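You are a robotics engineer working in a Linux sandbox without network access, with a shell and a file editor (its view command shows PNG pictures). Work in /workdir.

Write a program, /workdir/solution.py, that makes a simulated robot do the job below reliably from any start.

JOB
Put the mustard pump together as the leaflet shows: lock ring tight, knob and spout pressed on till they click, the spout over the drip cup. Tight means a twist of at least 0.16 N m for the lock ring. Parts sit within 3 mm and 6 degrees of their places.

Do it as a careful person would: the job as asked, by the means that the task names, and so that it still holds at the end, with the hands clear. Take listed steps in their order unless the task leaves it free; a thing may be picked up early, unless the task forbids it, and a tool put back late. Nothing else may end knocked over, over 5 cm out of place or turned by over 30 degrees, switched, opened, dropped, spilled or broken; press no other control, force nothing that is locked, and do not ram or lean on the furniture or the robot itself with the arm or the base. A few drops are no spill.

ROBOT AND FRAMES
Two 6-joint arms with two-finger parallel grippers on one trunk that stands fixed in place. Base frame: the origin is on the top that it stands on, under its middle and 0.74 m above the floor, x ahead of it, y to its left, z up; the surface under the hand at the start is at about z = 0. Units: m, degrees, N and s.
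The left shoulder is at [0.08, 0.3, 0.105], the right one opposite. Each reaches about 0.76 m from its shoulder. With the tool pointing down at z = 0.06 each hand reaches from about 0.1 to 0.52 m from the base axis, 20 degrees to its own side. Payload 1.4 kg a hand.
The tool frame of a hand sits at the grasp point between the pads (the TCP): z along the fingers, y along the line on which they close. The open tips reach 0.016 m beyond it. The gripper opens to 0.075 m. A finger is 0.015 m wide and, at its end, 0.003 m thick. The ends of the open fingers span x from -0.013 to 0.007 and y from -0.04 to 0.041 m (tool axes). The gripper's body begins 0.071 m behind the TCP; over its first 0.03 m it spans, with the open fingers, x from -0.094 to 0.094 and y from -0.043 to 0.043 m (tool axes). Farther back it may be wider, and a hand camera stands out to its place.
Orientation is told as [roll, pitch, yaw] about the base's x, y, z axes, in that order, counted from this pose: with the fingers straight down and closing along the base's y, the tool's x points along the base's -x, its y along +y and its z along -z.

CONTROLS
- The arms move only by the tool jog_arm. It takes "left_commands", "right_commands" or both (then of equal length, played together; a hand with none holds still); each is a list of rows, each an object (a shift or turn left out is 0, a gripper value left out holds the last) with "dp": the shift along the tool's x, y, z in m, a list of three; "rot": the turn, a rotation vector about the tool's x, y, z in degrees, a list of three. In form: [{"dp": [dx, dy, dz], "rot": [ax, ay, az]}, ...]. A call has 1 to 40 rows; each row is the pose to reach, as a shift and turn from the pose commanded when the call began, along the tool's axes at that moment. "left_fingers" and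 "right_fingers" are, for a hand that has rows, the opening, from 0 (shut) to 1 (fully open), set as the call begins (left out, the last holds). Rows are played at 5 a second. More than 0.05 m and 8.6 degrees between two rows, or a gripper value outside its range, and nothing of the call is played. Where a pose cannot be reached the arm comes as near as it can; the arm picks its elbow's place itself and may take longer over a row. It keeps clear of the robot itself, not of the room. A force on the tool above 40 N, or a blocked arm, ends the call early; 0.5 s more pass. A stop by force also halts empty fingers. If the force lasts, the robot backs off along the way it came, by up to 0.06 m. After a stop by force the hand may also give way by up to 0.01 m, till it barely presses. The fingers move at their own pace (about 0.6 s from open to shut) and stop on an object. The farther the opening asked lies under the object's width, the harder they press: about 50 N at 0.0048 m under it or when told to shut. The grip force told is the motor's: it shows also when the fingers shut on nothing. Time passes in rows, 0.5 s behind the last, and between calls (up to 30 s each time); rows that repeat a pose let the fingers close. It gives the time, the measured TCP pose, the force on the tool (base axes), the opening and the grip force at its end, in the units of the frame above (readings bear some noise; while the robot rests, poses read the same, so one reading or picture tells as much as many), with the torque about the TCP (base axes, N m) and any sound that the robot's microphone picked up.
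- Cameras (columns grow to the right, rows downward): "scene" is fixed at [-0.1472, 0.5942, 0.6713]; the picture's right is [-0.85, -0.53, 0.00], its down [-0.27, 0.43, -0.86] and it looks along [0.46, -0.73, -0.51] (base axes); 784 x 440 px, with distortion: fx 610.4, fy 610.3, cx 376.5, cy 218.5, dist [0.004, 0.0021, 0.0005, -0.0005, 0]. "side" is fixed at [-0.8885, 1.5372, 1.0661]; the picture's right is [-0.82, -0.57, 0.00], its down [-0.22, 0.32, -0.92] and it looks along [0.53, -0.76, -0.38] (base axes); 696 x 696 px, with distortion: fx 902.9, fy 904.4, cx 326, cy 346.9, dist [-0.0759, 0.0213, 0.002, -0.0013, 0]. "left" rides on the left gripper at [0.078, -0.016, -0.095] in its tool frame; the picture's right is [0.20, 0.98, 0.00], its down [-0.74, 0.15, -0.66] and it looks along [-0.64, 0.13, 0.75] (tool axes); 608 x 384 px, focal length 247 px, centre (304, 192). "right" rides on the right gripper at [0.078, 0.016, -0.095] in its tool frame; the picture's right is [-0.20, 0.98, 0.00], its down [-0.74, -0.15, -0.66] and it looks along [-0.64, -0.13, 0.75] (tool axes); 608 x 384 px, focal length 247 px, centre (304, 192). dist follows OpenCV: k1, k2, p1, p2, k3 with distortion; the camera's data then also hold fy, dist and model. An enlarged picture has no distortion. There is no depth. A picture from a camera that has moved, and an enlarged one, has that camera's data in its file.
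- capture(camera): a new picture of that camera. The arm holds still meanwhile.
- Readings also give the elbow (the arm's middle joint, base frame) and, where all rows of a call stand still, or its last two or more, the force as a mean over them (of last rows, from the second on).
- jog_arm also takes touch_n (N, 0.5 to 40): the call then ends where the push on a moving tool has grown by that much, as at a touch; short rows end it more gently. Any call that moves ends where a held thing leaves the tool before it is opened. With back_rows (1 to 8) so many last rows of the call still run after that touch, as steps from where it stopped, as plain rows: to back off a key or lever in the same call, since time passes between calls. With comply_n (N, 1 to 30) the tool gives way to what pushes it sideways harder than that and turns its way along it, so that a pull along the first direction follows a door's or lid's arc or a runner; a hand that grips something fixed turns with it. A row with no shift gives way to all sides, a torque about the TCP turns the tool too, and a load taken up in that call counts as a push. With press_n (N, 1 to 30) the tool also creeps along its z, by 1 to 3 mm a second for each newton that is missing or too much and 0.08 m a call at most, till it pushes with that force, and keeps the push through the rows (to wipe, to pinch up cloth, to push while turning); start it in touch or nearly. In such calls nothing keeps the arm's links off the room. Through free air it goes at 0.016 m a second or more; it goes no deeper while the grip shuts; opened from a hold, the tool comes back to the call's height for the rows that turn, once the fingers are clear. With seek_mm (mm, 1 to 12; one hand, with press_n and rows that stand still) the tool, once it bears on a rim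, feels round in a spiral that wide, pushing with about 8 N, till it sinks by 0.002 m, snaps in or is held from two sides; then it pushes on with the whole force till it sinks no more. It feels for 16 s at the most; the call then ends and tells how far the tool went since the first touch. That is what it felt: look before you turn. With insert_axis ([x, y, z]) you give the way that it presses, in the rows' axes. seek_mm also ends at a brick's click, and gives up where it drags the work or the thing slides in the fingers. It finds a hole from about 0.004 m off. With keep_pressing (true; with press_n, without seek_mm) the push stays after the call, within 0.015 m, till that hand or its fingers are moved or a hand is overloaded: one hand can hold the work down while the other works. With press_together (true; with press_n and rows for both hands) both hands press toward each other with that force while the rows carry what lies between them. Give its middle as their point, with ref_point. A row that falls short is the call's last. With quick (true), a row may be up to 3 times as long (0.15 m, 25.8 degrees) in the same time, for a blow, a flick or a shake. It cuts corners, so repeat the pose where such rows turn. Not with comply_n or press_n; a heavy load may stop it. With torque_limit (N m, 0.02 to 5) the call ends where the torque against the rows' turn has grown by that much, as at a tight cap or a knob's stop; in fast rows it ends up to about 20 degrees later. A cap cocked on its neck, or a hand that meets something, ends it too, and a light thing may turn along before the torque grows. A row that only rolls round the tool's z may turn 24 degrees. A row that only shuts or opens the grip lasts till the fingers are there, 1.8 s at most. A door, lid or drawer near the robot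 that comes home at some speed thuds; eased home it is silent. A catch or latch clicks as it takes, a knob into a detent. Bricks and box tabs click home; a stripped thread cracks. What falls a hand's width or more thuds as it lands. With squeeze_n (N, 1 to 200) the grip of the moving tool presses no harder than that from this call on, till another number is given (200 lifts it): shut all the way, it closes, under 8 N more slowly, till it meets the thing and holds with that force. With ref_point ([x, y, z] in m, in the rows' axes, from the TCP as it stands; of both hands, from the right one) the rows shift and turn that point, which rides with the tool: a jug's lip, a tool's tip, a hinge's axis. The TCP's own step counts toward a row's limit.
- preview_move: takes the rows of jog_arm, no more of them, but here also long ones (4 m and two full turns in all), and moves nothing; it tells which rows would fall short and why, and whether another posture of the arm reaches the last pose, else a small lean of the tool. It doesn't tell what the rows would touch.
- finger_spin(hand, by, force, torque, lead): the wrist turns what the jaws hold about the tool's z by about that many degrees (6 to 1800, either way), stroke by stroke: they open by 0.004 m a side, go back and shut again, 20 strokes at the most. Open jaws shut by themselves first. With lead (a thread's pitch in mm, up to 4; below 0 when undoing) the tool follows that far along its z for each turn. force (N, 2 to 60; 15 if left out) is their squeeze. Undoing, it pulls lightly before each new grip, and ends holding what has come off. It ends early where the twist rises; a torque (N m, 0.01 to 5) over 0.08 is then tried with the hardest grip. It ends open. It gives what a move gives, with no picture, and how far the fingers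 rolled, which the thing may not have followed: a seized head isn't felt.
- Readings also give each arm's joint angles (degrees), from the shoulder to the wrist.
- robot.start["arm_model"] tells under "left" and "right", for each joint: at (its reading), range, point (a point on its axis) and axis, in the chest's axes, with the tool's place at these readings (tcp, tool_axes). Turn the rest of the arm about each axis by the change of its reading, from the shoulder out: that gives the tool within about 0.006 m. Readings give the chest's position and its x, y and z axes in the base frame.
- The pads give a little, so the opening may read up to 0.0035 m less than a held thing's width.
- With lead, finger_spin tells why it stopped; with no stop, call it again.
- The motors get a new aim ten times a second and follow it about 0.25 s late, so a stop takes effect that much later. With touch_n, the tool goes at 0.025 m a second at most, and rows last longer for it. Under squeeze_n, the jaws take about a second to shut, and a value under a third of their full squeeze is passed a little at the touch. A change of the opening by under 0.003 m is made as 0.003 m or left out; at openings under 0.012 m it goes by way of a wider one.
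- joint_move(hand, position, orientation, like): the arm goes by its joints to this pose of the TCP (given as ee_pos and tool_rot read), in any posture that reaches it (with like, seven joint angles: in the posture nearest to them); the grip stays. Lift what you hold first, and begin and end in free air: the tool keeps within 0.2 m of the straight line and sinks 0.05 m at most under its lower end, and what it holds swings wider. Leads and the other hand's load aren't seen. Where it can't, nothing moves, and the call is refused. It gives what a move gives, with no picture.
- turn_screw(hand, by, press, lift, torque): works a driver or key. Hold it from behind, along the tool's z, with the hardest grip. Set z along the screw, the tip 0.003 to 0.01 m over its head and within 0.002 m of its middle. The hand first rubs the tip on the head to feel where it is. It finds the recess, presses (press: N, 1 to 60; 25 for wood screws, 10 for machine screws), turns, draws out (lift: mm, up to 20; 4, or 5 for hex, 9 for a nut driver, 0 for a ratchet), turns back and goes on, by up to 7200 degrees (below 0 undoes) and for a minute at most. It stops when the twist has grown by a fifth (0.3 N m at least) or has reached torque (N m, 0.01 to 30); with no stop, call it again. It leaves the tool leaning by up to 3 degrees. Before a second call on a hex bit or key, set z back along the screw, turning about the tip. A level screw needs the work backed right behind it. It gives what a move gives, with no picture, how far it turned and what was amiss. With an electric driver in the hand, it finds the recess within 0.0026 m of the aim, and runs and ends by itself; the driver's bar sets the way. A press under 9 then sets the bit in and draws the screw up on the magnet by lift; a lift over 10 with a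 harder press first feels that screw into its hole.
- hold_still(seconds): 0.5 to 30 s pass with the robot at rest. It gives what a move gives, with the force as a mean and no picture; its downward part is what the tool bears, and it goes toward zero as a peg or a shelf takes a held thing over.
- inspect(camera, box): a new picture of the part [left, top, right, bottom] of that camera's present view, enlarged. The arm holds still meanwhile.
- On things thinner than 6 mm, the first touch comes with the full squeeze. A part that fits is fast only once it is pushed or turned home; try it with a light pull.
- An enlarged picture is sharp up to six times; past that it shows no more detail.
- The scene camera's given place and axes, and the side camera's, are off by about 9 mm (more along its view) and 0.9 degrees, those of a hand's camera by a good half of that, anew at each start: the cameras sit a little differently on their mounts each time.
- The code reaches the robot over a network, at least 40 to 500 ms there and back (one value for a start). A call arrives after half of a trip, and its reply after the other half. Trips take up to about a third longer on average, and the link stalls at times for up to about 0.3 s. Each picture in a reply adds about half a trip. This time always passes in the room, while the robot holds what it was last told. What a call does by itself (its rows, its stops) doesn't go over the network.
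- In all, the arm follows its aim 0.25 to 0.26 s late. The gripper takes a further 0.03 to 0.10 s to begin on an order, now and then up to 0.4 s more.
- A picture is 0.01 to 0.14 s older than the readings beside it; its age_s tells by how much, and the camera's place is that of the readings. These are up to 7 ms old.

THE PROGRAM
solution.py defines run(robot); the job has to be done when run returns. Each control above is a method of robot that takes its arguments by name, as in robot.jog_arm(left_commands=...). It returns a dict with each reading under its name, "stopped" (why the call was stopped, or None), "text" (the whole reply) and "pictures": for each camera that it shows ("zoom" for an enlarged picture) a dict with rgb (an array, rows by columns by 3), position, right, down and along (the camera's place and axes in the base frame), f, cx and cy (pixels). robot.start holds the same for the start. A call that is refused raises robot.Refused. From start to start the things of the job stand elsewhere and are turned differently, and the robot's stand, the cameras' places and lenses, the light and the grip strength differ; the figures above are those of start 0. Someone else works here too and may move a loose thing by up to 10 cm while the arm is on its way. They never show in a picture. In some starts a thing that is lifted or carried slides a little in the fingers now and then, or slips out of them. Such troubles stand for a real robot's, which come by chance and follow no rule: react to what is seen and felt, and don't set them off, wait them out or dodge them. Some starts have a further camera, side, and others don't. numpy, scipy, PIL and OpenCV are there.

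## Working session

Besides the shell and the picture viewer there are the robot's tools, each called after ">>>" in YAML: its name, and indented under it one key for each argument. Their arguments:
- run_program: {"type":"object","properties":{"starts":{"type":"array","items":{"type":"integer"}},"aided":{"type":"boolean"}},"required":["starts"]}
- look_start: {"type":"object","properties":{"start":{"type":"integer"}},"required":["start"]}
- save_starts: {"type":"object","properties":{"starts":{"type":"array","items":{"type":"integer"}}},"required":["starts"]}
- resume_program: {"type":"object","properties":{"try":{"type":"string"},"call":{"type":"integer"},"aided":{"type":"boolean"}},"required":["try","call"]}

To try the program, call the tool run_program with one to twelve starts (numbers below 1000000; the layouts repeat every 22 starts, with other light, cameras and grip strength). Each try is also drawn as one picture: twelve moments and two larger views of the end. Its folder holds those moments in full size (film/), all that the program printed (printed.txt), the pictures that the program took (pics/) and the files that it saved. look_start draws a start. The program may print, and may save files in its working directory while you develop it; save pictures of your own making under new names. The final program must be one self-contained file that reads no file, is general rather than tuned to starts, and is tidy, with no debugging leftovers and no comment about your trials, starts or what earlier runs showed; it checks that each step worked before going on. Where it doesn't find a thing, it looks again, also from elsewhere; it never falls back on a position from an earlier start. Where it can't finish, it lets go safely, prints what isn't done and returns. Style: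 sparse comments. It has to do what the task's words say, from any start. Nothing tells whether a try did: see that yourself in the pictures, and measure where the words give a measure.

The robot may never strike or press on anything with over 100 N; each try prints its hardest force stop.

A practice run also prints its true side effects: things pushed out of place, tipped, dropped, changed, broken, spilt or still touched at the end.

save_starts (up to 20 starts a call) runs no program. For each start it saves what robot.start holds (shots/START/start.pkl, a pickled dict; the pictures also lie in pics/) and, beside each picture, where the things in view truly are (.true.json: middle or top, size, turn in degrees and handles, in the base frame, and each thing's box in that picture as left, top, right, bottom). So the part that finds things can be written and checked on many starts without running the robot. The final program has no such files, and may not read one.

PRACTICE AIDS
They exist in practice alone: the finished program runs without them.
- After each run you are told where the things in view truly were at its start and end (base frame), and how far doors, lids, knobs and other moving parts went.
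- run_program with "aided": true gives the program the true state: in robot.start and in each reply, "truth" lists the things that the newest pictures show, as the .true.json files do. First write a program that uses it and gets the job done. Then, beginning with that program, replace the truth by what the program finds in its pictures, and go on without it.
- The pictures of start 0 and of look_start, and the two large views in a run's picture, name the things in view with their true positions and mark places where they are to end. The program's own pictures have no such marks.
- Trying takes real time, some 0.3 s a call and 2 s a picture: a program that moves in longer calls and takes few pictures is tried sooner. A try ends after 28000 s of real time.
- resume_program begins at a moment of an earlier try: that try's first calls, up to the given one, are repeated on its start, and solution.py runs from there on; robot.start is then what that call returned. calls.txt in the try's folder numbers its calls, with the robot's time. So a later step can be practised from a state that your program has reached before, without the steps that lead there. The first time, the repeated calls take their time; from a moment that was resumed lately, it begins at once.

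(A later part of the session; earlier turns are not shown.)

```bash
cd /workdir && cat src/e_see.py src/f_belief.py src/g_motion.py
```

```text
# ---------------------------------------------------------------- pictures

BOARD_COLOUR, TABLE_COLOUR = np.array([[-0.45, -0.25, 0.22], [-0.13, -0.12, -0.05]])


def ramp(x, a, b):
    return np.clip((x - a) / (b - a), 0, 1)


def likeness(F, stuff):
    """How much balanced colours (log brightness, red/green, blue/green) look like a stuff."""
    L, a, b = F[..., 0], F[..., 1], F[..., 2]
    if stuff == "yellow":
        return ramp(b, -0.35, -0.6) * ramp(a, 0.75, 0.55)
    if stuff == "red":
        return ramp(a, 0.3, 0.55) * ramp(b, -0.45, -0.25)
    if stuff == "blue":
        return ramp(b - a, 0.12, 0.3)
    if stuff == "black":
        return ramp(L, -0.45, -0.8) * ramp(np.hypot(a, b) - 0.2 * ramp(L, -0.9, -1.4), 0.35, 0.2)
    if stuff == "white":
        return ramp(L, -0.8, -0.5) * ramp(np.hypot(a, b), 0.25, 0.15)
    return np.ones_like(L)


class Picture:
    def __init__(self, data, T=None, blockers=()):
        axes = np.array([data["right"], data["down"], data["along"]], float).T
        self.told = pose(Rotation.from_matrix(axes).as_matrix(), np.array(data["position"], float))
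        self.T = self.told if T is None else T
        self.f, self.c = data["f"], np.array([data["cx"], data["cy"]]) - 0.5
        self.size = np.array(data["rgb"].shape[1::-1])
        self.blockers, self.data = list(blockers), data
        self.levels = [data["rgb"].astype(np.float32)]
        for _ in range(3):
            self.levels.append(cv2.pyrDown(self.levels[-1]))
        self.grey = np.array([5.1, 0.11, -0.12], np.float32)

    def project(self, X):
        Y = apply(inv(self.T), X.reshape(-1, 3)).reshape(X.shape)
        z = np.maximum(Y[..., 2], 1e-3)
        return Y[..., :2] / z[..., None] * self.f + self.c, z

    def rays(self, u):
        return np.c_[(u - self.c) / self.f, np.ones(len(u))]

    def ground(self, u, z):
        """Where the pixels' rays come down to a height, or else a point far along them."""
        d = self.rays(u) @ self.T[:3, :3].T
        return self.T[:3, 3] + d * np.clip((z - self.T[2, 3]) / np.minimum(d[:, 2:], -1e-3), 0.05, 2)

    def inside(self, u, border=2):
        return ((u > border) & (u < self.size - 1 - border)).all(-1)

    def sees(self, X, things=()):
        ok = self.inside(self.project(X)[0])
        for shape, T, grow in [(s, self.T @ B, 2 * MM) for s, B in self.blockers] + [(s, T, 0.5 * MM) for s, T in things]:
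            if ok.any():
                B = inv(T)
                ok[ok] = ~shape.hides(apply(B, X[ok]), apply(B, self.T[None, :3, 3])[0], grow)
        return ok

    def rgb_at(self, u, level=0):
        flat = (u.reshape(-1, 2) / 2 ** level).astype(np.float32)
        grid = np.resize(flat, (len(flat) // 1000 + 1, 1000, 2)) if len(flat) else np.zeros((1, 1, 2), np.float32)
        out = cv2.remap(self.levels[level], grid, None, cv2.INTER_LINEAR, borderMode=cv2.BORDER_REPLICATE)
        return out.reshape(-1, 3)[:len(flat)].reshape(u.shape[:-1] + (3,))

    def colour(self, rgb):
        c = np.log(rgb + 10)
        return np.stack([c.mean(-1), c[..., 0] - c[..., 1], c[..., 2] - c[..., 1]], -1) - self.grey

    def scan(self, u, n, stuff, reach):
        """Edge strength along the normals n through u. Gives strengths, their offsets and the step."""
        step = max(1.0, reach / 20)
        level = int(np.clip(np.log2(step) + 0.3, 0, 3))
        half = int(reach / step) + 4
        s = np.arange(-half, half + 1) * step
        line = u[:, None] + n[:, None] * s[:, None]
        side = n[:, None, ::-1] * [1.5 * step, -1.5 * step]
        taps = [gaussian_filter1d(self.rgb_at(line + k * side, level), 0.6, axis=1) for k in (-1, 0, 1)]
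        mean = sum(taps) / 3
        scale = gaussian_filter1d(mean, 2, axis=1) + 15
        weigh = lambda d: np.hypot(length(d / scale), 2 * length(d / scale - (d / scale).mean(-1, keepdims=True)))
        g = weigh(np.gradient(mean, axis=1))
        across = np.maximum(g - 0.7 * weigh((taps[2] - taps[0]) / 3) - 0.008, 0)
        before, after = np.roll(g, 1, 1), np.roll(g, -1, 1)
        strength = across / (across + 0.04) * (g >= before) * (g > after) * self.inside(line)
        strength[:, :3] = strength[:, -3:] = 0
        inner = self.colour(np.roll(mean, 2, 1))
        for k in np.unique(stuff[stuff >= 0]):
            strength[stuff == k] *= 0.1 + 0.9 * likeness(inner[stuff == k], STUFFS[k])
        fine = np.clip(0.5 * (before - after) / (before - 2 * g + after - 1e-9), -0.5, 0.5)
        return strength, s + fine * step, step


def outline_in(pic, shape, T, things, most):
    """A shape's outline in a picture: pixels, normals, stuff, and the normal shift per twist of the shape."""
    B = inv(T) @ pic.T
    X, N, stuff = shape.outline(B[:3, 3], most)
    ok = pic.sees(apply(T, X), things)
    X, N, stuff = X[ok], N[ok], stuff[ok]
    Y = (X - B[:3, 3]) @ B[:3, :3]
    n = unit((N @ B[:3, :3])[:, :2])
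    plane = np.c_[n, -(n * Y[:, :2]).sum(1) / Y[:, 2]] * pic.f / Y[:, 2:] @ B[:3, :3].T
    return Y[:, :2] / Y[:, 2:] * pic.f + pic.c, n, stuff, np.c_[plane, np.cross(X, plane)]


def rarity(n):
    """Weights that let the few edges at a long thing's ends count as much as its sides."""
    w = 1 / (((n @ (n.T @ n)) * n).sum(1) / len(n) + 0.1)
    return w / w.mean()


class Fit:
    def __init__(self, T, info, score, count):
        self.T, self.info, self.score, self.count = T, info, score, count

    def merit(self):
        return self.score * self.count / (self.count + 15)


def search_pose(shape, T, pics, cov, things, rng):
    """The twist within cov under which the outline meets the most edges."""
    rows = []
    for pic in pics:
        u, n, stuff, J = outline_in(pic, shape, T, things, max(500 // len(pics), 120))
        if len(u) > 5:
            reach = np.clip(3 * np.sqrt(np.percentile(((J @ cov) * J).sum(1), 80)), 4, 200)
            strength, s, step = pic.scan(u, n, stuff, reach)
            rows.append((strength * rarity(n)[:, None], J / step))
    if not rows:
        return np.zeros(6)
    width = max(r[0].shape[1] for r in rows) + 2
    E = np.vstack([np.pad(e, ((0, 0), ((width - e.shape[1]) // 2,) * 2)) for e, J in rows]).astype(np.float32)
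    J = np.vstack([J for e, J in rows])
    root = np.linalg.cholesky(cov + 1e-14 * np.eye(6))
    J, base = (J @ root).astype(np.float32), np.arange(len(E))[:, None] * width
    offsets = np.abs(np.arange(width)[:, None] - np.arange(width))
    z = rng.normal(size=(2500, 6)) * 1.1
    for blur in (2.5, 1.8, 1.3, 1.0, 0.8):
        table = (E[:, None, :] * np.exp(-0.5 * (offsets / blur) ** 2).astype(np.float32)).max(2).ravel()
        at = np.clip(J @ z.T.astype(np.float32) + width / 2, 0, width - 1).astype(np.int32)
        score = table[base + at].mean(0) - 0.004 * (z * z).sum(1)
        best = z[np.argsort(-score)[:30]]
        jitter = np.linalg.cholesky(np.linalg.inv(J.T @ J / len(J) / (0.35 * blur) ** 2 + np.eye(6) * 8))
        z = np.vstack([best, np.repeat(best, 30, 0) + rng.normal(size=(900, 6)) @ jitter.T])
    return root @ best[0]


def fit_pose(shape, T0, pics, cov, things=(), start=None, searches=2, slack=0.3 * MM):
    """Fits a shape's outline to the edges in the pictures. T0 and cov are what is known beforehand.

    start is another pose and covariance to search from."""
    (T, near), rng = start or (T0, cov), np.random.default_rng(0)
    for k in range(searches):
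        T = T @ twist(search_pose(shape, T, pics, near * 0.12 ** k, things, rng))
    prior = np.linalg.inv(cov + 1e-14 * np.eye(6))
    info, score, count = np.zeros((6, 6)), 0.0, 0
    for wide in (2.5, 1.5, 1.0):
        rows = []
        for pic in pics:
            u, n, stuff, J = outline_in(pic, shape, T, things, 500)
            if len(u) > 5:
                tol = np.hypot(0.6, slack * np.median(length(J[:, :3])))
                strength, s, step = pic.scan(u, n, stuff, 3 * tol * wide)
                k = (strength * np.exp(-0.5 * (s / tol / wide / 1.5) ** 2)).argmax(1)[:, None]
                rows.append((J / tol, np.take_along_axis(s, k, 1)[:, 0] / tol, np.take_along_axis(strength, k, 1)[:, 0],
                             rarity(n)))
        if not rows:
            return Fit(T0, np.zeros((6, 6)), 0.0, 0)
        J, e, strength, rare = (np.concatenate(x) for x in zip(*rows))
        d, off = np.zeros(6), untwist(inv(T0) @ T)
        for _ in range(5):
            w = strength / (1 + ((e - J @ d) / wide) ** 2) ** 2 * min(0.5, 40 * len(rows) / len(e))
            info = (J.T * w) @ J
            d = np.linalg.solve(info + prior, (J.T * w) @ e - prior @ off)
        T = T @ twist(d)
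        score, count = np.mean(rare * np.minimum(strength * 1.6, 1) * np.exp(-0.5 * (e - J @ d) ** 2)), len(e)
    return Fit(T, info, score, count)


# ---------------------------------------------------------------- what is known

JOINT_OFFSETS = np.array([0.7, 0.9, 1.2, 2.2, 2.2, 2.2]) * DEG
JOINT_PLAY = np.array([0.12, 0.2, 0.2, 0.35, 0.35, 0.5]) * DEG
JOINT_FLEX = np.array([0.05, 0.3, 0.3, 0.3, 0.2, 0.1]) * DEG


class Belief:
    """A joint Gaussian estimate of frames that hang on one another: hands, cameras and things."""

    def __init__(self):
        self.frames, self.slots, self.q = {}, {}, {}
        self.x, self.P = np.zeros(0), np.zeros((0, 0))

    def __contains__(self, name):
        return name in self.frames

    def renew(self, key, cov, keep=0.0):
        if key not in self.slots:
            self.slots[key] = slice(len(self.x), len(self.x) + 6)
            self.x, self.P = np.pad(self.x, (0, 6)), np.pad(self.P, (0, 6))
        i = self.slots[key]
        self.x[i] *= keep
        self.P[i] *= keep
        self.P[:, i] *= keep
        self.P[i, i] += cov

    def put(self, name, parent, T, cov):
        """Hangs a frame, whose pose in the room is T, on a parent."""
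        self.frames[name] = parent, inv(self.pose(parent)) @ T
        self.renew(name, cov)

    def set_joints(self, hand, q):
        if hand not in self.q:
            self.renew(hand, np.diag(JOINT_OFFSETS ** 2))
        change = np.abs(q - self.q.get(hand, np.inf)).max()
        if change > 0.3 * DEG:
            for kind, size, keep in (("play", JOINT_PLAY, 0.85 * np.exp(-change / (25 * DEG))),
                                     ("flex", JOINT_FLEX, np.exp(-change / (90 * DEG)))):
                self.renew((hand, kind), np.diag(size ** 2) * (1 - keep ** 2), keep)
        self.q[hand] = q

    def joint_error(self, hand, x=None):
        x = self.x if x is None else x
        return sum(x[..., self.slots[key]] for key in (hand, (hand, "play"), (hand, "flex")))

    def pose(self, name, x=None):
        x = self.x if x is None else x
        if name is None:
            return np.eye(4)
        if name in SIDE:
            return forward(name, self.q[name] + self.joint_error(name, x))
        parent, base = self.frames[name]
        return self.pose(parent, x) @ base @ twist(x[..., self.slots[name]])

    def relation(self, a, b):
        """The pose of b in a's frame, and how it changes with the state."""
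        X = self.x + np.eye(len(self.x) + 1, len(self.x), -1) * 1e-6
        T = inv(self.pose(a, X)) @ self.pose(b, X)
        return T[0], untwist(inv(T[0]) @ T[1:]).T / 1e-6

    def doubt(self, a, b):
        A = self.relation(a, b)[1]
        return A @ self.P @ A.T + 1e-12 * np.eye(6)

    def widen(self, a, b, factor):
        """Makes the doubt about b as seen from a so many times as large."""
        PA = self.P @ self.relation(a, b)[1].T
        self.P += (factor ** 2 - 1) * PA @ np.linalg.solve(self.doubt(a, b), PA.T)

    def absorb(self, camera, name, T, info):
        """Takes in that a thing was fitted at T in a camera's frame."""
        x0 = self.x.copy()
        for _ in range(3):
            now, A = self.relation(camera, name)
            PA = self.P @ A.T
            S = A @ PA + 1e-12 * np.eye(6)
            self.x = x0 + PA @ np.linalg.solve(S, untwist(inv(now) @ T) + A @ (self.x - x0))
        self.P -= PA @ np.linalg.solve(np.eye(6) + info @ S, info) @ PA.T
        self.P = (self.P + self.P.T) / 2


# ---------------------------------------------------------------- moving

STIFFNESS = np.array([80, 80, 80, 40, 10, 10])
FRICTION = np.array([0.25, 0.65, 0.85, 0.95, 0.5, 0.55]) * DEG
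JOINT_WEIGHTS = np.array([1, 1, 1, 0.7, 0.5, 0.4])
OPENING, APPROACH = 0.075, 0.05
RAISED, REST = np.array([[0, -25, 85, 60, 90, 0], [-40, 15, 65, 60, 90, 0]]) * DEG


def read_tool(reply, hand):
    R = Rotation.from_euler("xyz", reply[hand + "_tool_rot"], degrees=True).as_matrix()
    return pose(R, np.array(reply[hand + "_ee_pos"])) @ DOWN


def softness(hand, q):
    """How far the tool yields to each newton from below."""
    X = forward(hand, q[..., None, :] + np.eye(7, 6, -1) * 1e-5)[..., :3, 3]
    J = (X[..., 1:, :] - X[..., :1, :]) / 1e-5
    return length((J * J[..., 2:] / STIFFNESS[:, None]).sum(-2))


class Arm:
    def __init__(self, room, hand):
        self.room, self.hand, self.camera = room, hand, hand + " camera"
        self.aim, self.adrift, self.held, self.hold, self.gap = self.q, True, None, None, OPENING
        self.bend, self.offset, self.lead, self.friction = np.zeros(6), np.zeros(6), np.zeros(6), FRICTION

    @property
    def q(self):
        return self.room.belief.q[self.hand]

    @property
    def other(self):
        return next(arm for arm in self.room.arms if arm is not self)

    def tool(self, q=None):
        return forward(self.hand, (self.q if q is None else q) + self.room.belief.joint_error(self.hand))

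    def carried(self, name):
        """The pose in the tool's frame of something that rides on it."""
        return inv(self.tool()) @ self.room.belief.pose(name)

    def solve(self, T):
        """Joint angles for tool poses, and how far they keep from the arm's limits."""
        q, left = inverse(self.hand, T)
        q = q - self.room.belief.joint_error(self.hand)
        return q, np.minimum(np.minimum(q - LIMITS[0], LIMITS[1] - q).min(-1), (left - 0.004) * 8)

    def load(self):
        return np.zeros((0, 4)) if self.held is None else moved(self.carried(self.held), self.held.balls)

    def cloud(self, q=None, gap=None):
        q = self.q if q is None else q
        hand = moved(self.tool(q), hand_balls(self.hand, gap or self.gap, False))
        return Cloud(np.vstack([hand, arm_balls(self.hand, q)])), np.eye(4)

    def solids(self, T=None, gap=None):
        """The hand's exact shape at a tool pose; where none is given, as it is now and with the arm."""
        arm = [] if T is not None else [(Cloud(arm_balls(self.hand, self.q)), np.eye(4))]
        T, gap = self.tool() if T is None else T, self.gap if gap is None else gap
        body = Cloud(hand_balls(self.hand, gap)[-len(BODY_BALLS):])
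        return [(FINGERS[side], T @ shift([0, side * gap / 2, 0])) for side in (1, -1)] + [(body, T)] + arm

    def room_left(self, qs, things, gap=None, fine=False, load=np.zeros((0, 4))):
        """The least gap between the arm and the things, or the arm itself, at each set of joint angles."""
        gap, T = self.gap if gap is None else gap, self.tool(qs)
        arm = arm_balls(self.hand, qs + self.room.belief.joint_error(self.hand))
        rough = moved(T, np.vstack([hand_balls(self.hand, gap, False), load]))
        own = (length(rough[:, ::2, None, :3] - arm[:, None, :6, :3]) - rough[:, ::2, None, 3]).min((1, 2))
        own = 2 * (own - 0.035) if fine else np.where(own > 0.033, np.inf, own - 0.033)
        hand = moved(T, np.vstack([hand_balls(self.hand, gap), load])) if fine else rough
        return np.min([clearance(things, hand), clearance(things, arm), clearance(GUARDS, rough), own], axis=0)

    def give(self, q, push):
        """How far the soft joints yield to the load's weight and to a push down through it."""
        if self.held is None:
            return np.zeros(6)
        point = apply(self.carried(self.held), self.held.shape.centre[None] * [[1, 1, 1], [0, 0, 1]])
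        forces = self.held.weight, -push
        return sum(jacobian(self.hand, q, p)[2] * f for p, f in zip(point, forces)) / STIFFNESS

    def anchor(self):
        """Commands the pose that the arm is in, so that the pose from which rows count is known."""
        robot, last = self.room.robot, self.room.last
        self.aim, self.bend = inverse(self.hand, read_tool(last, self.hand))[0] - self.offset, np.zeros(6)
        with suppress(robot.Refused):
            self.room.read(robot.joint_move(hand=self.hand, position=last[self.hand + "_ee_pos"],
                                            orientation=last[self.hand + "_tool_rot"], like=last[self.hand + "_joint angles"]))
            self.adrift = False

    def play(self, aims, push=0, **options):
        """Plays rows of joint angles, ending with a push in N. Gives the last reply."""
        if self.adrift:
            self.anchor()
        if "fingers" in options:
            options[self.hand + "_fingers"] = float(np.clip(options.pop("fingers") / OPENING, 0, 1))
        bend, at = self.give(aims[-1], push), self.aim + self.offset + self.bend
        share = ramp(np.arange(1, len(aims) + 1), 0, max(len(aims) - 3, 1))[:, None]
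        way = np.vstack([at, aims + self.offset + self.bend + share * (bend - self.bend)])
        pieces = (self.strides(way) * 0.8).astype(int) + 1
        rows = np.vstack([np.linspace(a, b, n + 1)[1:] for a, b, n in zip(way, way[1:], pieces)])
        for chunk in np.array_split(rows, (len(rows) + 39) // 40):
            steps, at = untwist(inv(forward(self.hand, at)) @ forward(self.hand, chunk)), chunk[-1]
            options[self.hand + "_commands"] = [{"dp": s[:3].tolist(), "rot": (s[3:] / DEG).tolist()} for s in steps]
            reply = self.room.read(self.room.robot.jog_arm(**options))
            if reply["stopped"] or "out of reach" in reply["text"]:
                self.aim, self.adrift = self.q, True
                raise Stopped("the %s arm was stopped: %s" % (self.hand, reply["stopped"] or "out of reach"))
        self.aim, self.bend = aims[-1], bend
        return reply

    def follow(self, qs, dwell=2, **options):
        """Plays a way with each joint led by its friction, and comes to rest at its end."""
        qs, at, self.lead, leads = np.vstack([qs, [qs[-1]] * dwell]), self.q, np.zeros(6), []
        for q in np.vstack([qs[1:], qs[-1]]):
            moving = np.abs(q - at) > 0.1 * DEG
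            self.lead, at = np.where(moving, np.sign(q - at), self.lead), np.where(moving, q, at)
            leads.append(self.lead * self.friction)
        return self.play(np.vstack([qs + leads, qs[-1]]), **options)

    def strides(self, qs):
        """The steps between joint angles, in rows at full pace."""
        T = forward(self.hand, qs)
        step = untwist(inv(T[:-1]) @ T[1:])
        return np.max([length(step[:, :3]) / 0.035, length(step[:, 3:]) / (6 * DEG),
                       np.abs(np.diff(qs, axis=0)).max(1) / (8 * DEG)], axis=0)

    def rows(self, corners, pace=1.0, things=()):
        """Rows through the corners that start and end gently and go slowly close to the things."""
        way = [self.aim] + list(corners)
        fine = np.vstack([way[0]] + [np.linspace(a, b, 41)[1:] for a, b in zip(way, way[1:])])
        care = np.interp(self.room_left(fine[1:], things, load=self.load()), [0.005, 0.03], [3.5, 1])
        s = np.r_[0, np.cumsum(self.strides(fine) * care + 1e-9)] / pace
        n = int(s[-1]) + 3
        speed = np.minimum(np.minimum(np.arange(1, n + 1), np.arange(n, 0, -1)), 2.5)
        at = np.cumsum(speed) / speed.sum() * s[-1]
        return np.stack([np.interp(at, s, joint) for joint in fine.T], -1)

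    def waypoints(self, ends, count):
        """Random postures: some between the ends and lifted, some with the tool drawn away from an end."""
        rng = self.room.rng
        lifted = ends[0] + rng.choice([0, 0, 0.3, 0.5, 0.7, 1, 1], (count, 1)) * (ends[1] - ends[0])
        lifted[:, 1:4] += rng.uniform(0, 1, (count, 1)) * (RAISED - lifted)[:, 1:4]
        lifted += rng.normal(size=lifted.shape) * rng.uniform(0, 25 * DEG, (count, 1))
        up, back, aside = rng.uniform(0, 0.16, (3, count)) * (rng.random((3, count)) < 0.7)
        T = shift(0.3 * aside[:, None] * rng.normal(size=(count, 3))) @ raised(drawn_back(self.tool(ends[0]), back), up)
        return np.vstack([lifted, self.solve(T)[0]]).clip(LIMITS[0] + 3 * DEG, LIMITS[1] - 3 * DEG)

    def route(self, goal, things, gap):
        """Corners of a free way through the joints' space, from two trees that grow towards each other."""
        load, ends, wanted = self.load(), np.array([self.q, goal]), 0.025
        tight = self.room_left(ends, things, gap, load=load) - 0.002
        steps = lambda a, b, size: np.linspace(a, b, int(np.abs(a - b).max() / (size * DEG)) + 3)

        def free(qs):
            away = length(self.tool(qs)[:, None, :3, 3] - self.tool(ends)[:, :3, 3])
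            need = (tight + 0.2 * (away - 0.04).clip(0) * (away / 0.15).clip(0, 1)).min(1).clip(None, wanted)
            return self.room_left(qs, things, gap, load=load) >= need

        def shortened(way):
            way = np.vstack([steps(a, b, 20)[1:] for a, b in zip(way, way[1:])])
            corners, at = [self.q], -1
            while at < len(way) - 1:
                at = next((k for k in range(len(way) - 1, at + 1, -1) if free(steps(corners[-1], way[k], 2)).all()), at + 1)
                corners.append(way[at])
            return corners[1:]

        if tight[1] < -0.015:
            return None
        if free(steps(*ends, 2)).all():
            return [goal]
        trees = [[self.q]], [[goal]]
        for k, wanted in enumerate(np.interp(np.arange(60), [20, 60], [0.025, 0.012])):
            mine, others = trees[k % 2], trees[1 - k % 2]
            tips, far = (np.array([way[-1] for way in tree]) for tree in (mine, others))
            apart = cdist(tips * JOINT_WEIGHTS, far * JOINT_WEIGHTS) * self.room.rng.uniform(1, 2, (len(tips), len(far)))
            near, meet = np.unravel_index(np.argsort(apart, axis=None)[:8], apart.shape)
            aims = np.vstack([far[meet], self.waypoints(ends[::1 - k % 2 * 2], 12)])
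            near = np.r_[near, cdist(aims[len(near):] * JOINT_WEIGHTS, tips * JOINT_WEIGHTS).argmin(1)]
            lines = [steps(tips[n], aim, 2.5) for n, aim in zip(near, aims)]
            oks = np.split(free(np.vstack(lines)), np.cumsum([len(line) for line in lines])[:-1])
            for i, (n, line, ok) in enumerate(zip(near, lines, oks)):
                if ok.all() and i < len(meet):
                    return shortened((mine[n] + others[meet[i]][::-1])[::1 - k % 2 * 2])
                reach = len(ok) - 1 if ok.all() else int(0.8 * ok.argmin())
                if reach > 1:
                    mine.append(mine[n] + [line[reach]])
        return None

    def travel(self, goal, fingers=None):
        """Goes to joint angles round whatever is in the way. An empty hand may open or close meanwhile."""
        gap = self.gap if fingers is None else max(self.gap, fingers)
        if np.abs(goal - self.q).max() < 0.5 * DEG and abs(self.gap - (fingers or self.gap)) < 3 * MM:
            return
        things = lambda: self.room.things(self.held) + [self.other.cloud()]
        apart = self.room_left(goal[None], [self.other.cloud()], gap, load=self.load())[0] > 0.015
        corners = self.route(goal, things(), gap) if apart else None
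        if corners is None and self.other.held is None and not self.other.parked():
            self.other.park()
            corners = self.route(goal, things(), gap)
        if corners is None:
            raise NoWay("no free way for the %s arm" % self.hand)
        self.follow(self.rows(corners, 0.8 if self.held else 1.0, things()), 4, **({} if fingers is None else {"fingers": fingers}))
        if length((self.tool() - self.tool(goal))[:3, 3]) > 0.03:
            raise Failed("the %s arm fell short" % self.hand)
        self.learn(0.6)

    def learn(self, share):
        """Puts the last move's miss down partly to a lasting offset and partly to friction."""
        miss = self.q - self.aim
        if np.abs(miss).max() > 5 * DEG:
            return
        offset = np.clip(self.offset - share * miss, -2.5 * DEG, 2.5 * DEG)
        self.aim, self.offset = self.aim + self.offset - offset, offset
        self.friction = np.clip(0.95 * self.friction + 0.05 * FRICTION - 0.3 * self.lead * miss.clip(-FRICTION, FRICTION),
                                0.7 * FRICTION, 1.7 * FRICTION)

    def parked(self):
        return np.abs(self.q - REST).max() < 6 * DEG

    def park(self):
        if not self.parked():
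            self.travel(REST)

    def line(self, T, step=0.01):
        """Joint angles along a straight way of the tool from its aim to T."""
        start = self.tool(self.aim)
        d = untwist(inv(start) @ T)
        n = int(max(length(d[:3]), length(d[3:]) * 0.15) / step) + 1
        return self.solve(start @ twist(np.linspace(0, 1, n + 1)[1:, None] * d))[0].clip(*LIMITS)

    def glide(self, T, step=0.01, **options):
        return self.follow(self.line(T, step), **options)

    def settle(self, T, within=1.0 * MM, tries=3, step=0.008, point=np.zeros(3)):
        """Brings the tool to rest at T. Gives how far a point of it is off."""
        for _ in range(tries):
            self.glide(T, step)
            self.learn(0.4)
            off = length((self.tool() - T)[:3] @ np.r_[point, 1])
            if off < within:
                break
        return off

    def grip(self, gap, squeeze=200):
        self.play([self.aim] * 5, fingers=gap, squeeze_n=squeeze)

    def let_go(self):
        """Eases off, opens and draws back."""
        self.play([self.q])
        self.grip(min(max(self.hold.loose, self.gap + 0.008 * (self.gap < self.hold.open - 3 * MM)), OPENING))
        self.held = None
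        self.glide(drawn_back(self.tool(), APPROACH), 0.007)
```

```bash
cd /workdir && cat src/h_room.py
```

```text
# ---------------------------------------------------------------- the room

def grid(xs, ys, z):
    return np.array([(x, y, z) for x in xs for y in ys], float)


WORKTOP = grid(np.linspace(-0.27, 0.18, 12), np.linspace(-0.42, 0.42, 22), 0.03)
LANDMARKS = np.vstack([grid((-0.15, 0.15), np.linspace(-0.3, 0.3, 7), 0.02), grid((-0.07, 0, 0.07), (-0.06, 0, 0.06), 0.15),
                       grid((-0.15, -0.07, 0.08), (-0.07, 0.07), 0.03)])


def correlation(marks, values):
    """Of each row of marks with the values."""
    share = marks.mean(1)
    return marks @ (values - values.mean()) / len(values) / np.sqrt(share * (1 - share) * values.var() + 1e-5)


def doubt_of(part, T, mm, deg, axes=np.eye(4), pivot=None):
    """A covariance for a part at T, less the turns that leave a round part as it is."""
    cov, A = spread(mm, deg, inv(axes) @ T, part.shape.centre if pivot is None else pivot), np.eye(6)
    for k in () if part in (LID, SPRING, SPOUT) else (3, 4, 5) if part is BALL else (5,):
        A[:, k] = np.r_[np.cross(np.eye(3)[k - 3], part.shape.centre), 0, 0, 0]
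    return A @ cov @ A.T + 1e-10 * np.eye(6)


class Room:
    """The robot, what it knows of its surroundings, and its ways of looking."""

    def __init__(self, robot):
        self.robot, self.belief, self.rng = robot, Belief(), np.random.default_rng(1)
        self.arms, self.mounts, self.lenses, self.greys = [], {}, {}, {}
        self.heard, self.wary, self.leaflet, self.cloths = "", True, (LEAFLET_ANYWHERE, LEAFLET_AT), []
        self.read(robot.start)
        self.arms = [Arm(self, hand) for hand in SIDE]
        for arm in self.arms:
            pic = self.lenses[arm.camera] = Picture(robot.start["pictures"][arm.hand])
            self.mounts[arm.camera] = inv(read_tool(robot.start, arm.hand)) @ pic.T
            self.belief.put(arm.camera, arm.hand, pic.T, spread((3.5, 3.5, 5.5), 0.35))
        pic = self.lenses["scene"] = Picture(robot.start["pictures"]["scene"])
        self.belief.put("scene", None, pic.T, spread((6, 6, 12), 0.6))
        self.belief.put("board", None, shift([0.35, -0.05, 0]), spread((50, 150, 0.3), (0.03, 0.03, 1.5)))
        self.belief.put("well", "board", shift([0.35, -0.05, 0.012]), spread((6, 6, 0.1), (0.03, 0.03, 3.5)))

    def read(self, reply):
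        for hand in SIDE:
            self.belief.set_joints(hand, inverse(hand, read_tool(reply, hand))[0])
        for arm in self.arms:
            arm.gap = reply[arm.hand + "_finger_gap"]
        self.last, self.heard = reply, self.heard + str(reply.get("heard", ""))
        return reply

    def clicked(self):
        return "snap" in self.heard or "click" in self.heard

    def pose(self, name):
        return self.belief.pose(name)

    def shape(self, name):
        return {"board": BOARD, "well": WELL}.get(name) or name.shape

    def hang(self, part, parent, T, mm, deg, axes=np.eye(4)):
        """Sets where a part is and on what, with the doubt along the given axes."""
        self.belief.put(part, parent, T, doubt_of(part, T, mm, deg, axes))

    def forget(self, part):
        self.belief.frames.pop(part, None)

    def loosen(self, part, mm, deg, axes=np.eye(4)):
        self.belief.renew(part, doubt_of(part, self.pose(part), mm, deg, axes), 1.0)

    def loosen_well(self, mm=2.0, deg=1.5):
        self.belief.renew("well", spread((mm, mm, 0), (0, 0, deg)), 1.0)

    def solids(self, *without):
        """The board, the well and the parts whose places are known."""
        return [(self.shape(name), self.pose(name)) for name in ["board", "well"] + PARTS
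                if name in self.belief and name not in without]

    def things(self, *without):
        """Everything that an arm has to keep clear of."""
        B = self.pose("board")
        round_board = [(s, B @ T) for s, T in [self.leaflet] + self.cloths] + [(s, B) for s in [WALL] + OUTSKIRTS]
        return FIXTURES + round_board + self.solids(*without) + [(UNSEARCHED, np.eye(4))] * self.wary

    def screens(self, *without):
        """What may hide a thing from a camera."""
        return [(BOARD_HOLDERS if s is BOARD else s, T) for s, T in self.solids(*without)] + FIXTURES[1:]

    def picture(self, camera, points=None):
        """A new picture, enlarged round the points if there are any."""
        name, lens = camera.split()[0], self.lenses[camera]
        if points is None:
            data = self.robot.capture(camera=name)["pictures"][name]
        else:
            lens.T = self.pose(camera)
            u = lens.project(points)[0].clip(0, lens.size)
            half = np.minimum(np.maximum(np.ptp(u, axis=0) / lens.size, 1 / 6).max(), 1) * lens.size / 2
            middle = ((u.min(0) + u.max(0)) / 2).clip(half, lens.size - half)
            box = np.r_[middle - half, middle + half].round().astype(int).tolist()
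            data = self.robot.inspect(camera=name, box=box)["pictures"]["zoom"]
        pic = Picture(data)
        pic.camera = camera
        for arm in self.arms:
            if arm.camera == camera:
                self.belief.set_joints(name, inverse(name, pic.told @ inv(self.mounts[camera]))[0])
                pic.blockers = self.blockers(arm, arm.gap)
        pic.T, pic.grey = self.pose(camera), self.greys.get(camera, pic.grey)
        pic.on_board = inv(self.pose("board")) @ pic.T
        pic.blockers += [(s, inv(pic.T) @ T) for arm in self.arms if arm.camera != camera for s, T in arm.solids()]
        return pic

    def blockers(self, arm, gap):
        B = inv(arm.carried(arm.camera))
        return [(FINGERS[side], B @ shift([0, side * gap / 2, 0])) for side in (1, -1)] + [(PALM, B)]

    def observe(self, pic, name, least=0.45, searches=1, without=(), hint=None):
        """Fits a thing in a picture and, if it is really seen there, takes that in. Gives the fit.

        hint is a rough pose of the thing before the camera, from which to search."""
        pic.T = self.pose(pic.camera)
        cov, start = self.belief.doubt(pic.camera, name), None
        if hint is not None:
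            start = pic.T @ hint, np.linalg.inv(np.linalg.inv(cov) + np.linalg.inv(spread(10, 2, pivot=inv(hint)[:3, 3] / 2)))
        attempt = lambda cov, searches: fit_pose(self.shape(name), self.pose(name), [pic], cov, self.screens(name, *without),
                                                 start, searches, (0.3 + 0.5 * (name == "board")) * MM)
        fit = attempt(cov, searches)
        if fit.score < 0.55 and fit.count > 60 and hint is None:
            wider = attempt(9 * cov, 2)
            if wider.score > max(fit.score + 0.15, 0.6) and wider.count > 0.8 * fit.count:
                self.belief.widen(pic.camera, name, 2.5)
                fit = wider
        fit.good = fit.score > least and fit.count > 20
        if fit.good:
            self.belief.absorb(pic.camera, name, inv(pic.T) @ fit.T, 0.25 * ramp(fit.score, 0.25, 0.65) ** 2 * fit.info)
            pic.T = self.pose(pic.camera)
        return fit

    def sight_fingers(self, arm):
        """Finds how the camera sits on the hand, from the open fingers."""
        pic = self.picture(arm.camera, apply(arm.tool(), np.array([[0, 0.06, -0.03], [0, -0.06, -0.03], [0, 0, 0.04]])))
        pic.blockers = []
        fit = fit_pose(OPEN_FINGERS, arm.tool(), [pic], self.belief.doubt(arm.camera, arm.hand))
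        if fit.score > 0.6:
            self.belief.absorb(arm.camera, arm.hand, inv(pic.T) @ fit.T, fit.info)
        return fit.score > 0.6

    def spot_board(self, pic):
        """The board's rough pose before a camera: where it and the jar cover the picture's blue and yellow."""
        u = self.rng.uniform(0, 1, (2500, 2)) * pic.size
        u = u[pic.sees(pic.ground(u, 0.05))]
        F, rays = pic.colour(pic.rgb_at(u, 1)), pic.rays(u).astype(np.float32)
        blue, yellow = ramp(F[:, 2] - F[:, 1], 0, 0.55), likeness(F, "yellow")
        T0, root = inv(pic.T) @ self.pose("board"), np.linalg.cholesky(self.belief.doubt(pic.camera, "board"))
        best, tried, scores = np.zeros(6), np.zeros((0, 6)), np.zeros(0)
        scatter = 1.3 * np.eye(6)
        for count in (900, 400, 300, 300, 200, 200):
            z = best + self.rng.normal(size=(count, 6)) @ scatter.T
            B = inv(T0 @ twist(z @ root.T)).astype(np.float32)
            eye, d = B[:, :3, 3:], B[:, :3, :3] @ rays.T + 1e-9
            lo, hi = ((np.float32(corner)[:, None] * MM - eye) / d for corner in ((-65, -55, 24), (65, 55, 142)))
            jar = np.minimum(lo, hi).max(1) < np.maximum(lo, hi).min(1)
            X = np.abs(eye[:, :2] + d[:, :2] * (0.012 - eye[:, 2:]) / np.minimum(d[:, 2:], -1e-3))
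            board = (X[:, 0] < 0.15) & (X[:, 1] < 0.3) & ~jar
            score = correlation(board, blue) + 0.5 * correlation(jar, yellow) - 0.003 * (z * z).sum(1)
            tried, scores = np.vstack([tried, z]), np.r_[scores, score]
            top = tried[np.argsort(-scores)[:20]]
            best, scatter = top[:5].mean(0), 1.2 * np.linalg.cholesky(np.cov(top.T) + 1e-6 * np.eye(6))
        return T0 @ twist(root @ best)

    def balance(self, pic, board):
        """Sets a picture's grey from the board's colour."""
        X = apply(board, grid(np.linspace(-0.14, 0.14, 15), np.linspace(-0.29, 0.29, 30), 0.012))
        X = X[pic.sees(X, [(WELL, board @ shift([0, 0, 0.012]))])]
        if len(X) > 40:
            pic.grey = pic.grey + np.median(pic.colour(pic.rgb_at(pic.project(X)[0])), axis=0) - BOARD_COLOUR

    def register(self, pic):
        """Sets a picture right by the well and the board. Tells whether either was seen."""
        pic.T = self.pose(pic.camera)
        unsure = np.trace(self.belief.doubt("board", pic.camera)[3:, 3:]) > (1.2 * DEG) ** 2 or not self.greys
        board = self.spot_board(pic) if unsure else inv(pic.T) @ self.pose("board")
        self.balance(pic, pic.T @ board)
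        seen = False
        for name in ("well", "board", "well"):
            hint = board @ inv(self.pose("board")) @ self.pose(name) if unsure and not seen else None
            seen |= self.observe(pic, name, 0.5 if unsure else 0.42, 2, hint=hint).good
        if seen:
            self.balance(pic, self.pose("board"))
            self.greys[pic.camera] = pic.grey
        pic.on_board = inv(self.pose("board")) @ pic.T
        return seen

    def placed(self, pics):
        """Brings earlier pictures up to date with the board's place."""
        for pic in pics:
            pic.T = self.pose("board") @ pic.on_board
        return pics

    def fit_leaflet(self, pics):
        B = self.pose("board")
        fit = fit_pose(CARD, B @ LEAFLET_AT, self.placed(pics), spread((7, 30, 0.7), (0.05, 0.1, 1.5), LEAFLET_AT),
                       self.screens("board"), searches=3, slack=2 * MM)
        if fit.score > 0.6:
            self.leaflet = LEAFLET, inv(B) @ fit.T

    def high_views(self, arm, cells, count=250):
        """Random postures well above the table: joint angles, and how well each shows each cell."""
        q = self.rng.uniform(np.array([-70, -40, 45, 35, 45, -112]) * DEG, np.array([80, 45, 125, 84, 135, 112]) * DEG,
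                             (40 * count, 6))
        C = arm.tool(q) @ arm.carried(arm.camera)
        Y = apply(inv(C), cells[:: len(cells) // 20 + 1])
        ahead = ((np.abs(Y[..., 0]) < Y[..., 2]) & (np.abs(Y[..., 1] / Y[..., 2] + 0.35) < 0.4)).mean(1)
        low = moved(arm.tool(q), hand_balls(arm.hand, OPENING, False))
        height = (low[..., 2] - low[..., 3]).min(1)
        keep = np.flatnonzero((ahead > 0.3) & (height > 0.19) & (height < 0.32))[:2 * count]
        keep = keep[arm.room_left(q[keep], self.things() + [arm.other.cloud()], OPENING) > 0.035][:count]
        lens, worth = self.lenses[arm.camera], []
        lens.blockers = self.blockers(arm, OPENING)
        for lens.T in C[keep]:
            ray = lens.T[:3, 3] - cells
            worth.append(lens.sees(cells, self.solids("board")) * (unit(ray)[:, 2] * 0.35 / length(ray).clip(0.3)) ** 2)
        return q[keep], C[keep, :3, 3], np.array(worth)

    def survey(self, arm, cells, count, pics):
        """Takes pictures from above that add the most to what the pictures so far show of the cells."""
        q, eyes, worth = self.high_views(arm, cells)
        if not len(q):
            return
        rays = unit(eyes[:, None] - cells)
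        for _ in range(count):
            known = np.zeros(worth.shape)
            for pic in pics:
                alike = ramp((rays * unit(pic.T[:3, 3] - cells)).sum(-1), 0.5, 1)
                known += pic.sees(cells, self.solids("board")) * (0.3 + alike)
            gain = (worth * np.exp(-known)).sum(1)
            k = (gain * (1 - 0.05 * np.abs(q - arm.q).max(1))).argmax()
            worth[np.abs(q - q[k]).max(1) < 20 * DEG] = 0
            try:
                arm.travel(q[k], OPENING)
            except NoWay:
                continue
            pic = self.picture(arm.camera)
            if self.register(pic):
                pics.append(pic)
            else:
                self.belief.renew(arm.hand, np.diag(JOINT_OFFSETS ** 2) / 4, 1.0)

    def post(self, arm, points, avoid=(), beside=(), without=(), height=(10, 60), distance=(0.2, 0.33), n=5000):
        """Brings an arm to where its camera sees the points well, and across the views from beside."""
        middle, draw, things = points.mean(0), self.rng.uniform, self.things() + [arm.other.cloud(), *avoid]
        free = lambda q: q[arm.room_left(q, things, OPENING) > 0.028]
        q = free(arm.q[None])
        for farther, aslant in ((1, 0), (1.5, 0), (1.3, 15 * DEG)):
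            if len(q) < 150:
                rays = turn(EZ, draw(0, 2 * np.pi, n)) @ turn(EY, np.pi / 2 + draw(*height, n) * DEG) @ turn(EZ, draw(0, 2 * np.pi, n))
                C = (shift(middle) @ rays @ shift(-np.outer(draw(*distance, n) * farther, EZ))
                     @ turn(EY, draw(-2, 2, n) * aslant) @ turn(EX, draw(-1, 1, n) * aslant - 15 * DEG))
                more, margin = arm.solve(C @ inv(arm.carried(arm.camera)))
                q = np.vstack([q, free(more[margin > 5 * DEG][:600])])[:150]
        lens, screens, worth = self.lenses[arm.camera], self.screens(*without) + arm.other.solids() + list(avoid), []
        lens.blockers = self.blockers(arm, OPENING)
        for lens.T in arm.tool(q) @ arm.carried(arm.camera):
            ray = lens.T[:3, 3] - middle
            across = [length(np.cross(unit(ray[:2]).tolist() + [0], unit((eye - middle) * [1, 1, 0]))) for eye in beside]
            worth.append(lens.sees(points, screens).mean() * (0.5 + 0.5 * min(across, default=1)) - 0.5 * length(ray))
        for k in np.argsort(0.06 * np.abs(q - arm.q).max(1) - worth - 0.06 * (q == arm.q).all(1))[:3]:
            try:
                return arm.travel(q[k], OPENING)
            except NoWay:
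                pass

    def around(self, name, T=None, margin=0.012):
        """The corners of a box round a thing."""
        shape = self.shape(name)
        lo, hi = shape.lo - margin, shape.hi + margin
        corners = np.vstack([grid((lo[0], hi[0]), (lo[1], hi[1]), z) for z in (lo[2], hi[2])])
        return apply(self.pose(name) if T is None else T, corners)

    def calibrate(self):
        """Raises the arms, finds the board and takes the first pictures of it."""
        for arm in self.arms:
            up = arm.solve(raised(arm.tool(), 0.07))[0].clip(LIMITS[0], LIMITS[1] - 3 * DEG)
            arm.follow(arm.rows([up, np.r_[up[0], RAISED[1:]], np.r_[REST[0], RAISED[1:]], REST]), fingers=OPENING)
        scene = self.overview()
        pics = [scene] if self.register(scene) else []
        for arm in self.arms:
            self.sight_fingers(arm)
            self.survey(arm, apply(self.pose("board"), LANDMARKS), 1, pics)
            self.survey(arm, apply(self.pose("board"), WORKTOP), 4, pics)
            self.sight_fingers(arm)
            arm.park()
        self.fit_leaflet(pics)
        return pics

    def look_round(self, cells, pics, arms):
        """Adds pictures of the cells from the arms that are near them."""
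        for arm in arms:
            if (SIDE[arm.hand] * cells[:, 1]).max() > -0.1:
                self.survey(arm, cells, 3, self.placed(pics))
            arm.park()
        scene = self.overview()
        return pics + [scene] if self.register(scene) else pics

    def overview(self):
        return self.picture("scene", apply(self.pose("scene"), np.array([[-1, -1, 0.1], [1, 1, 0.1]])))
```

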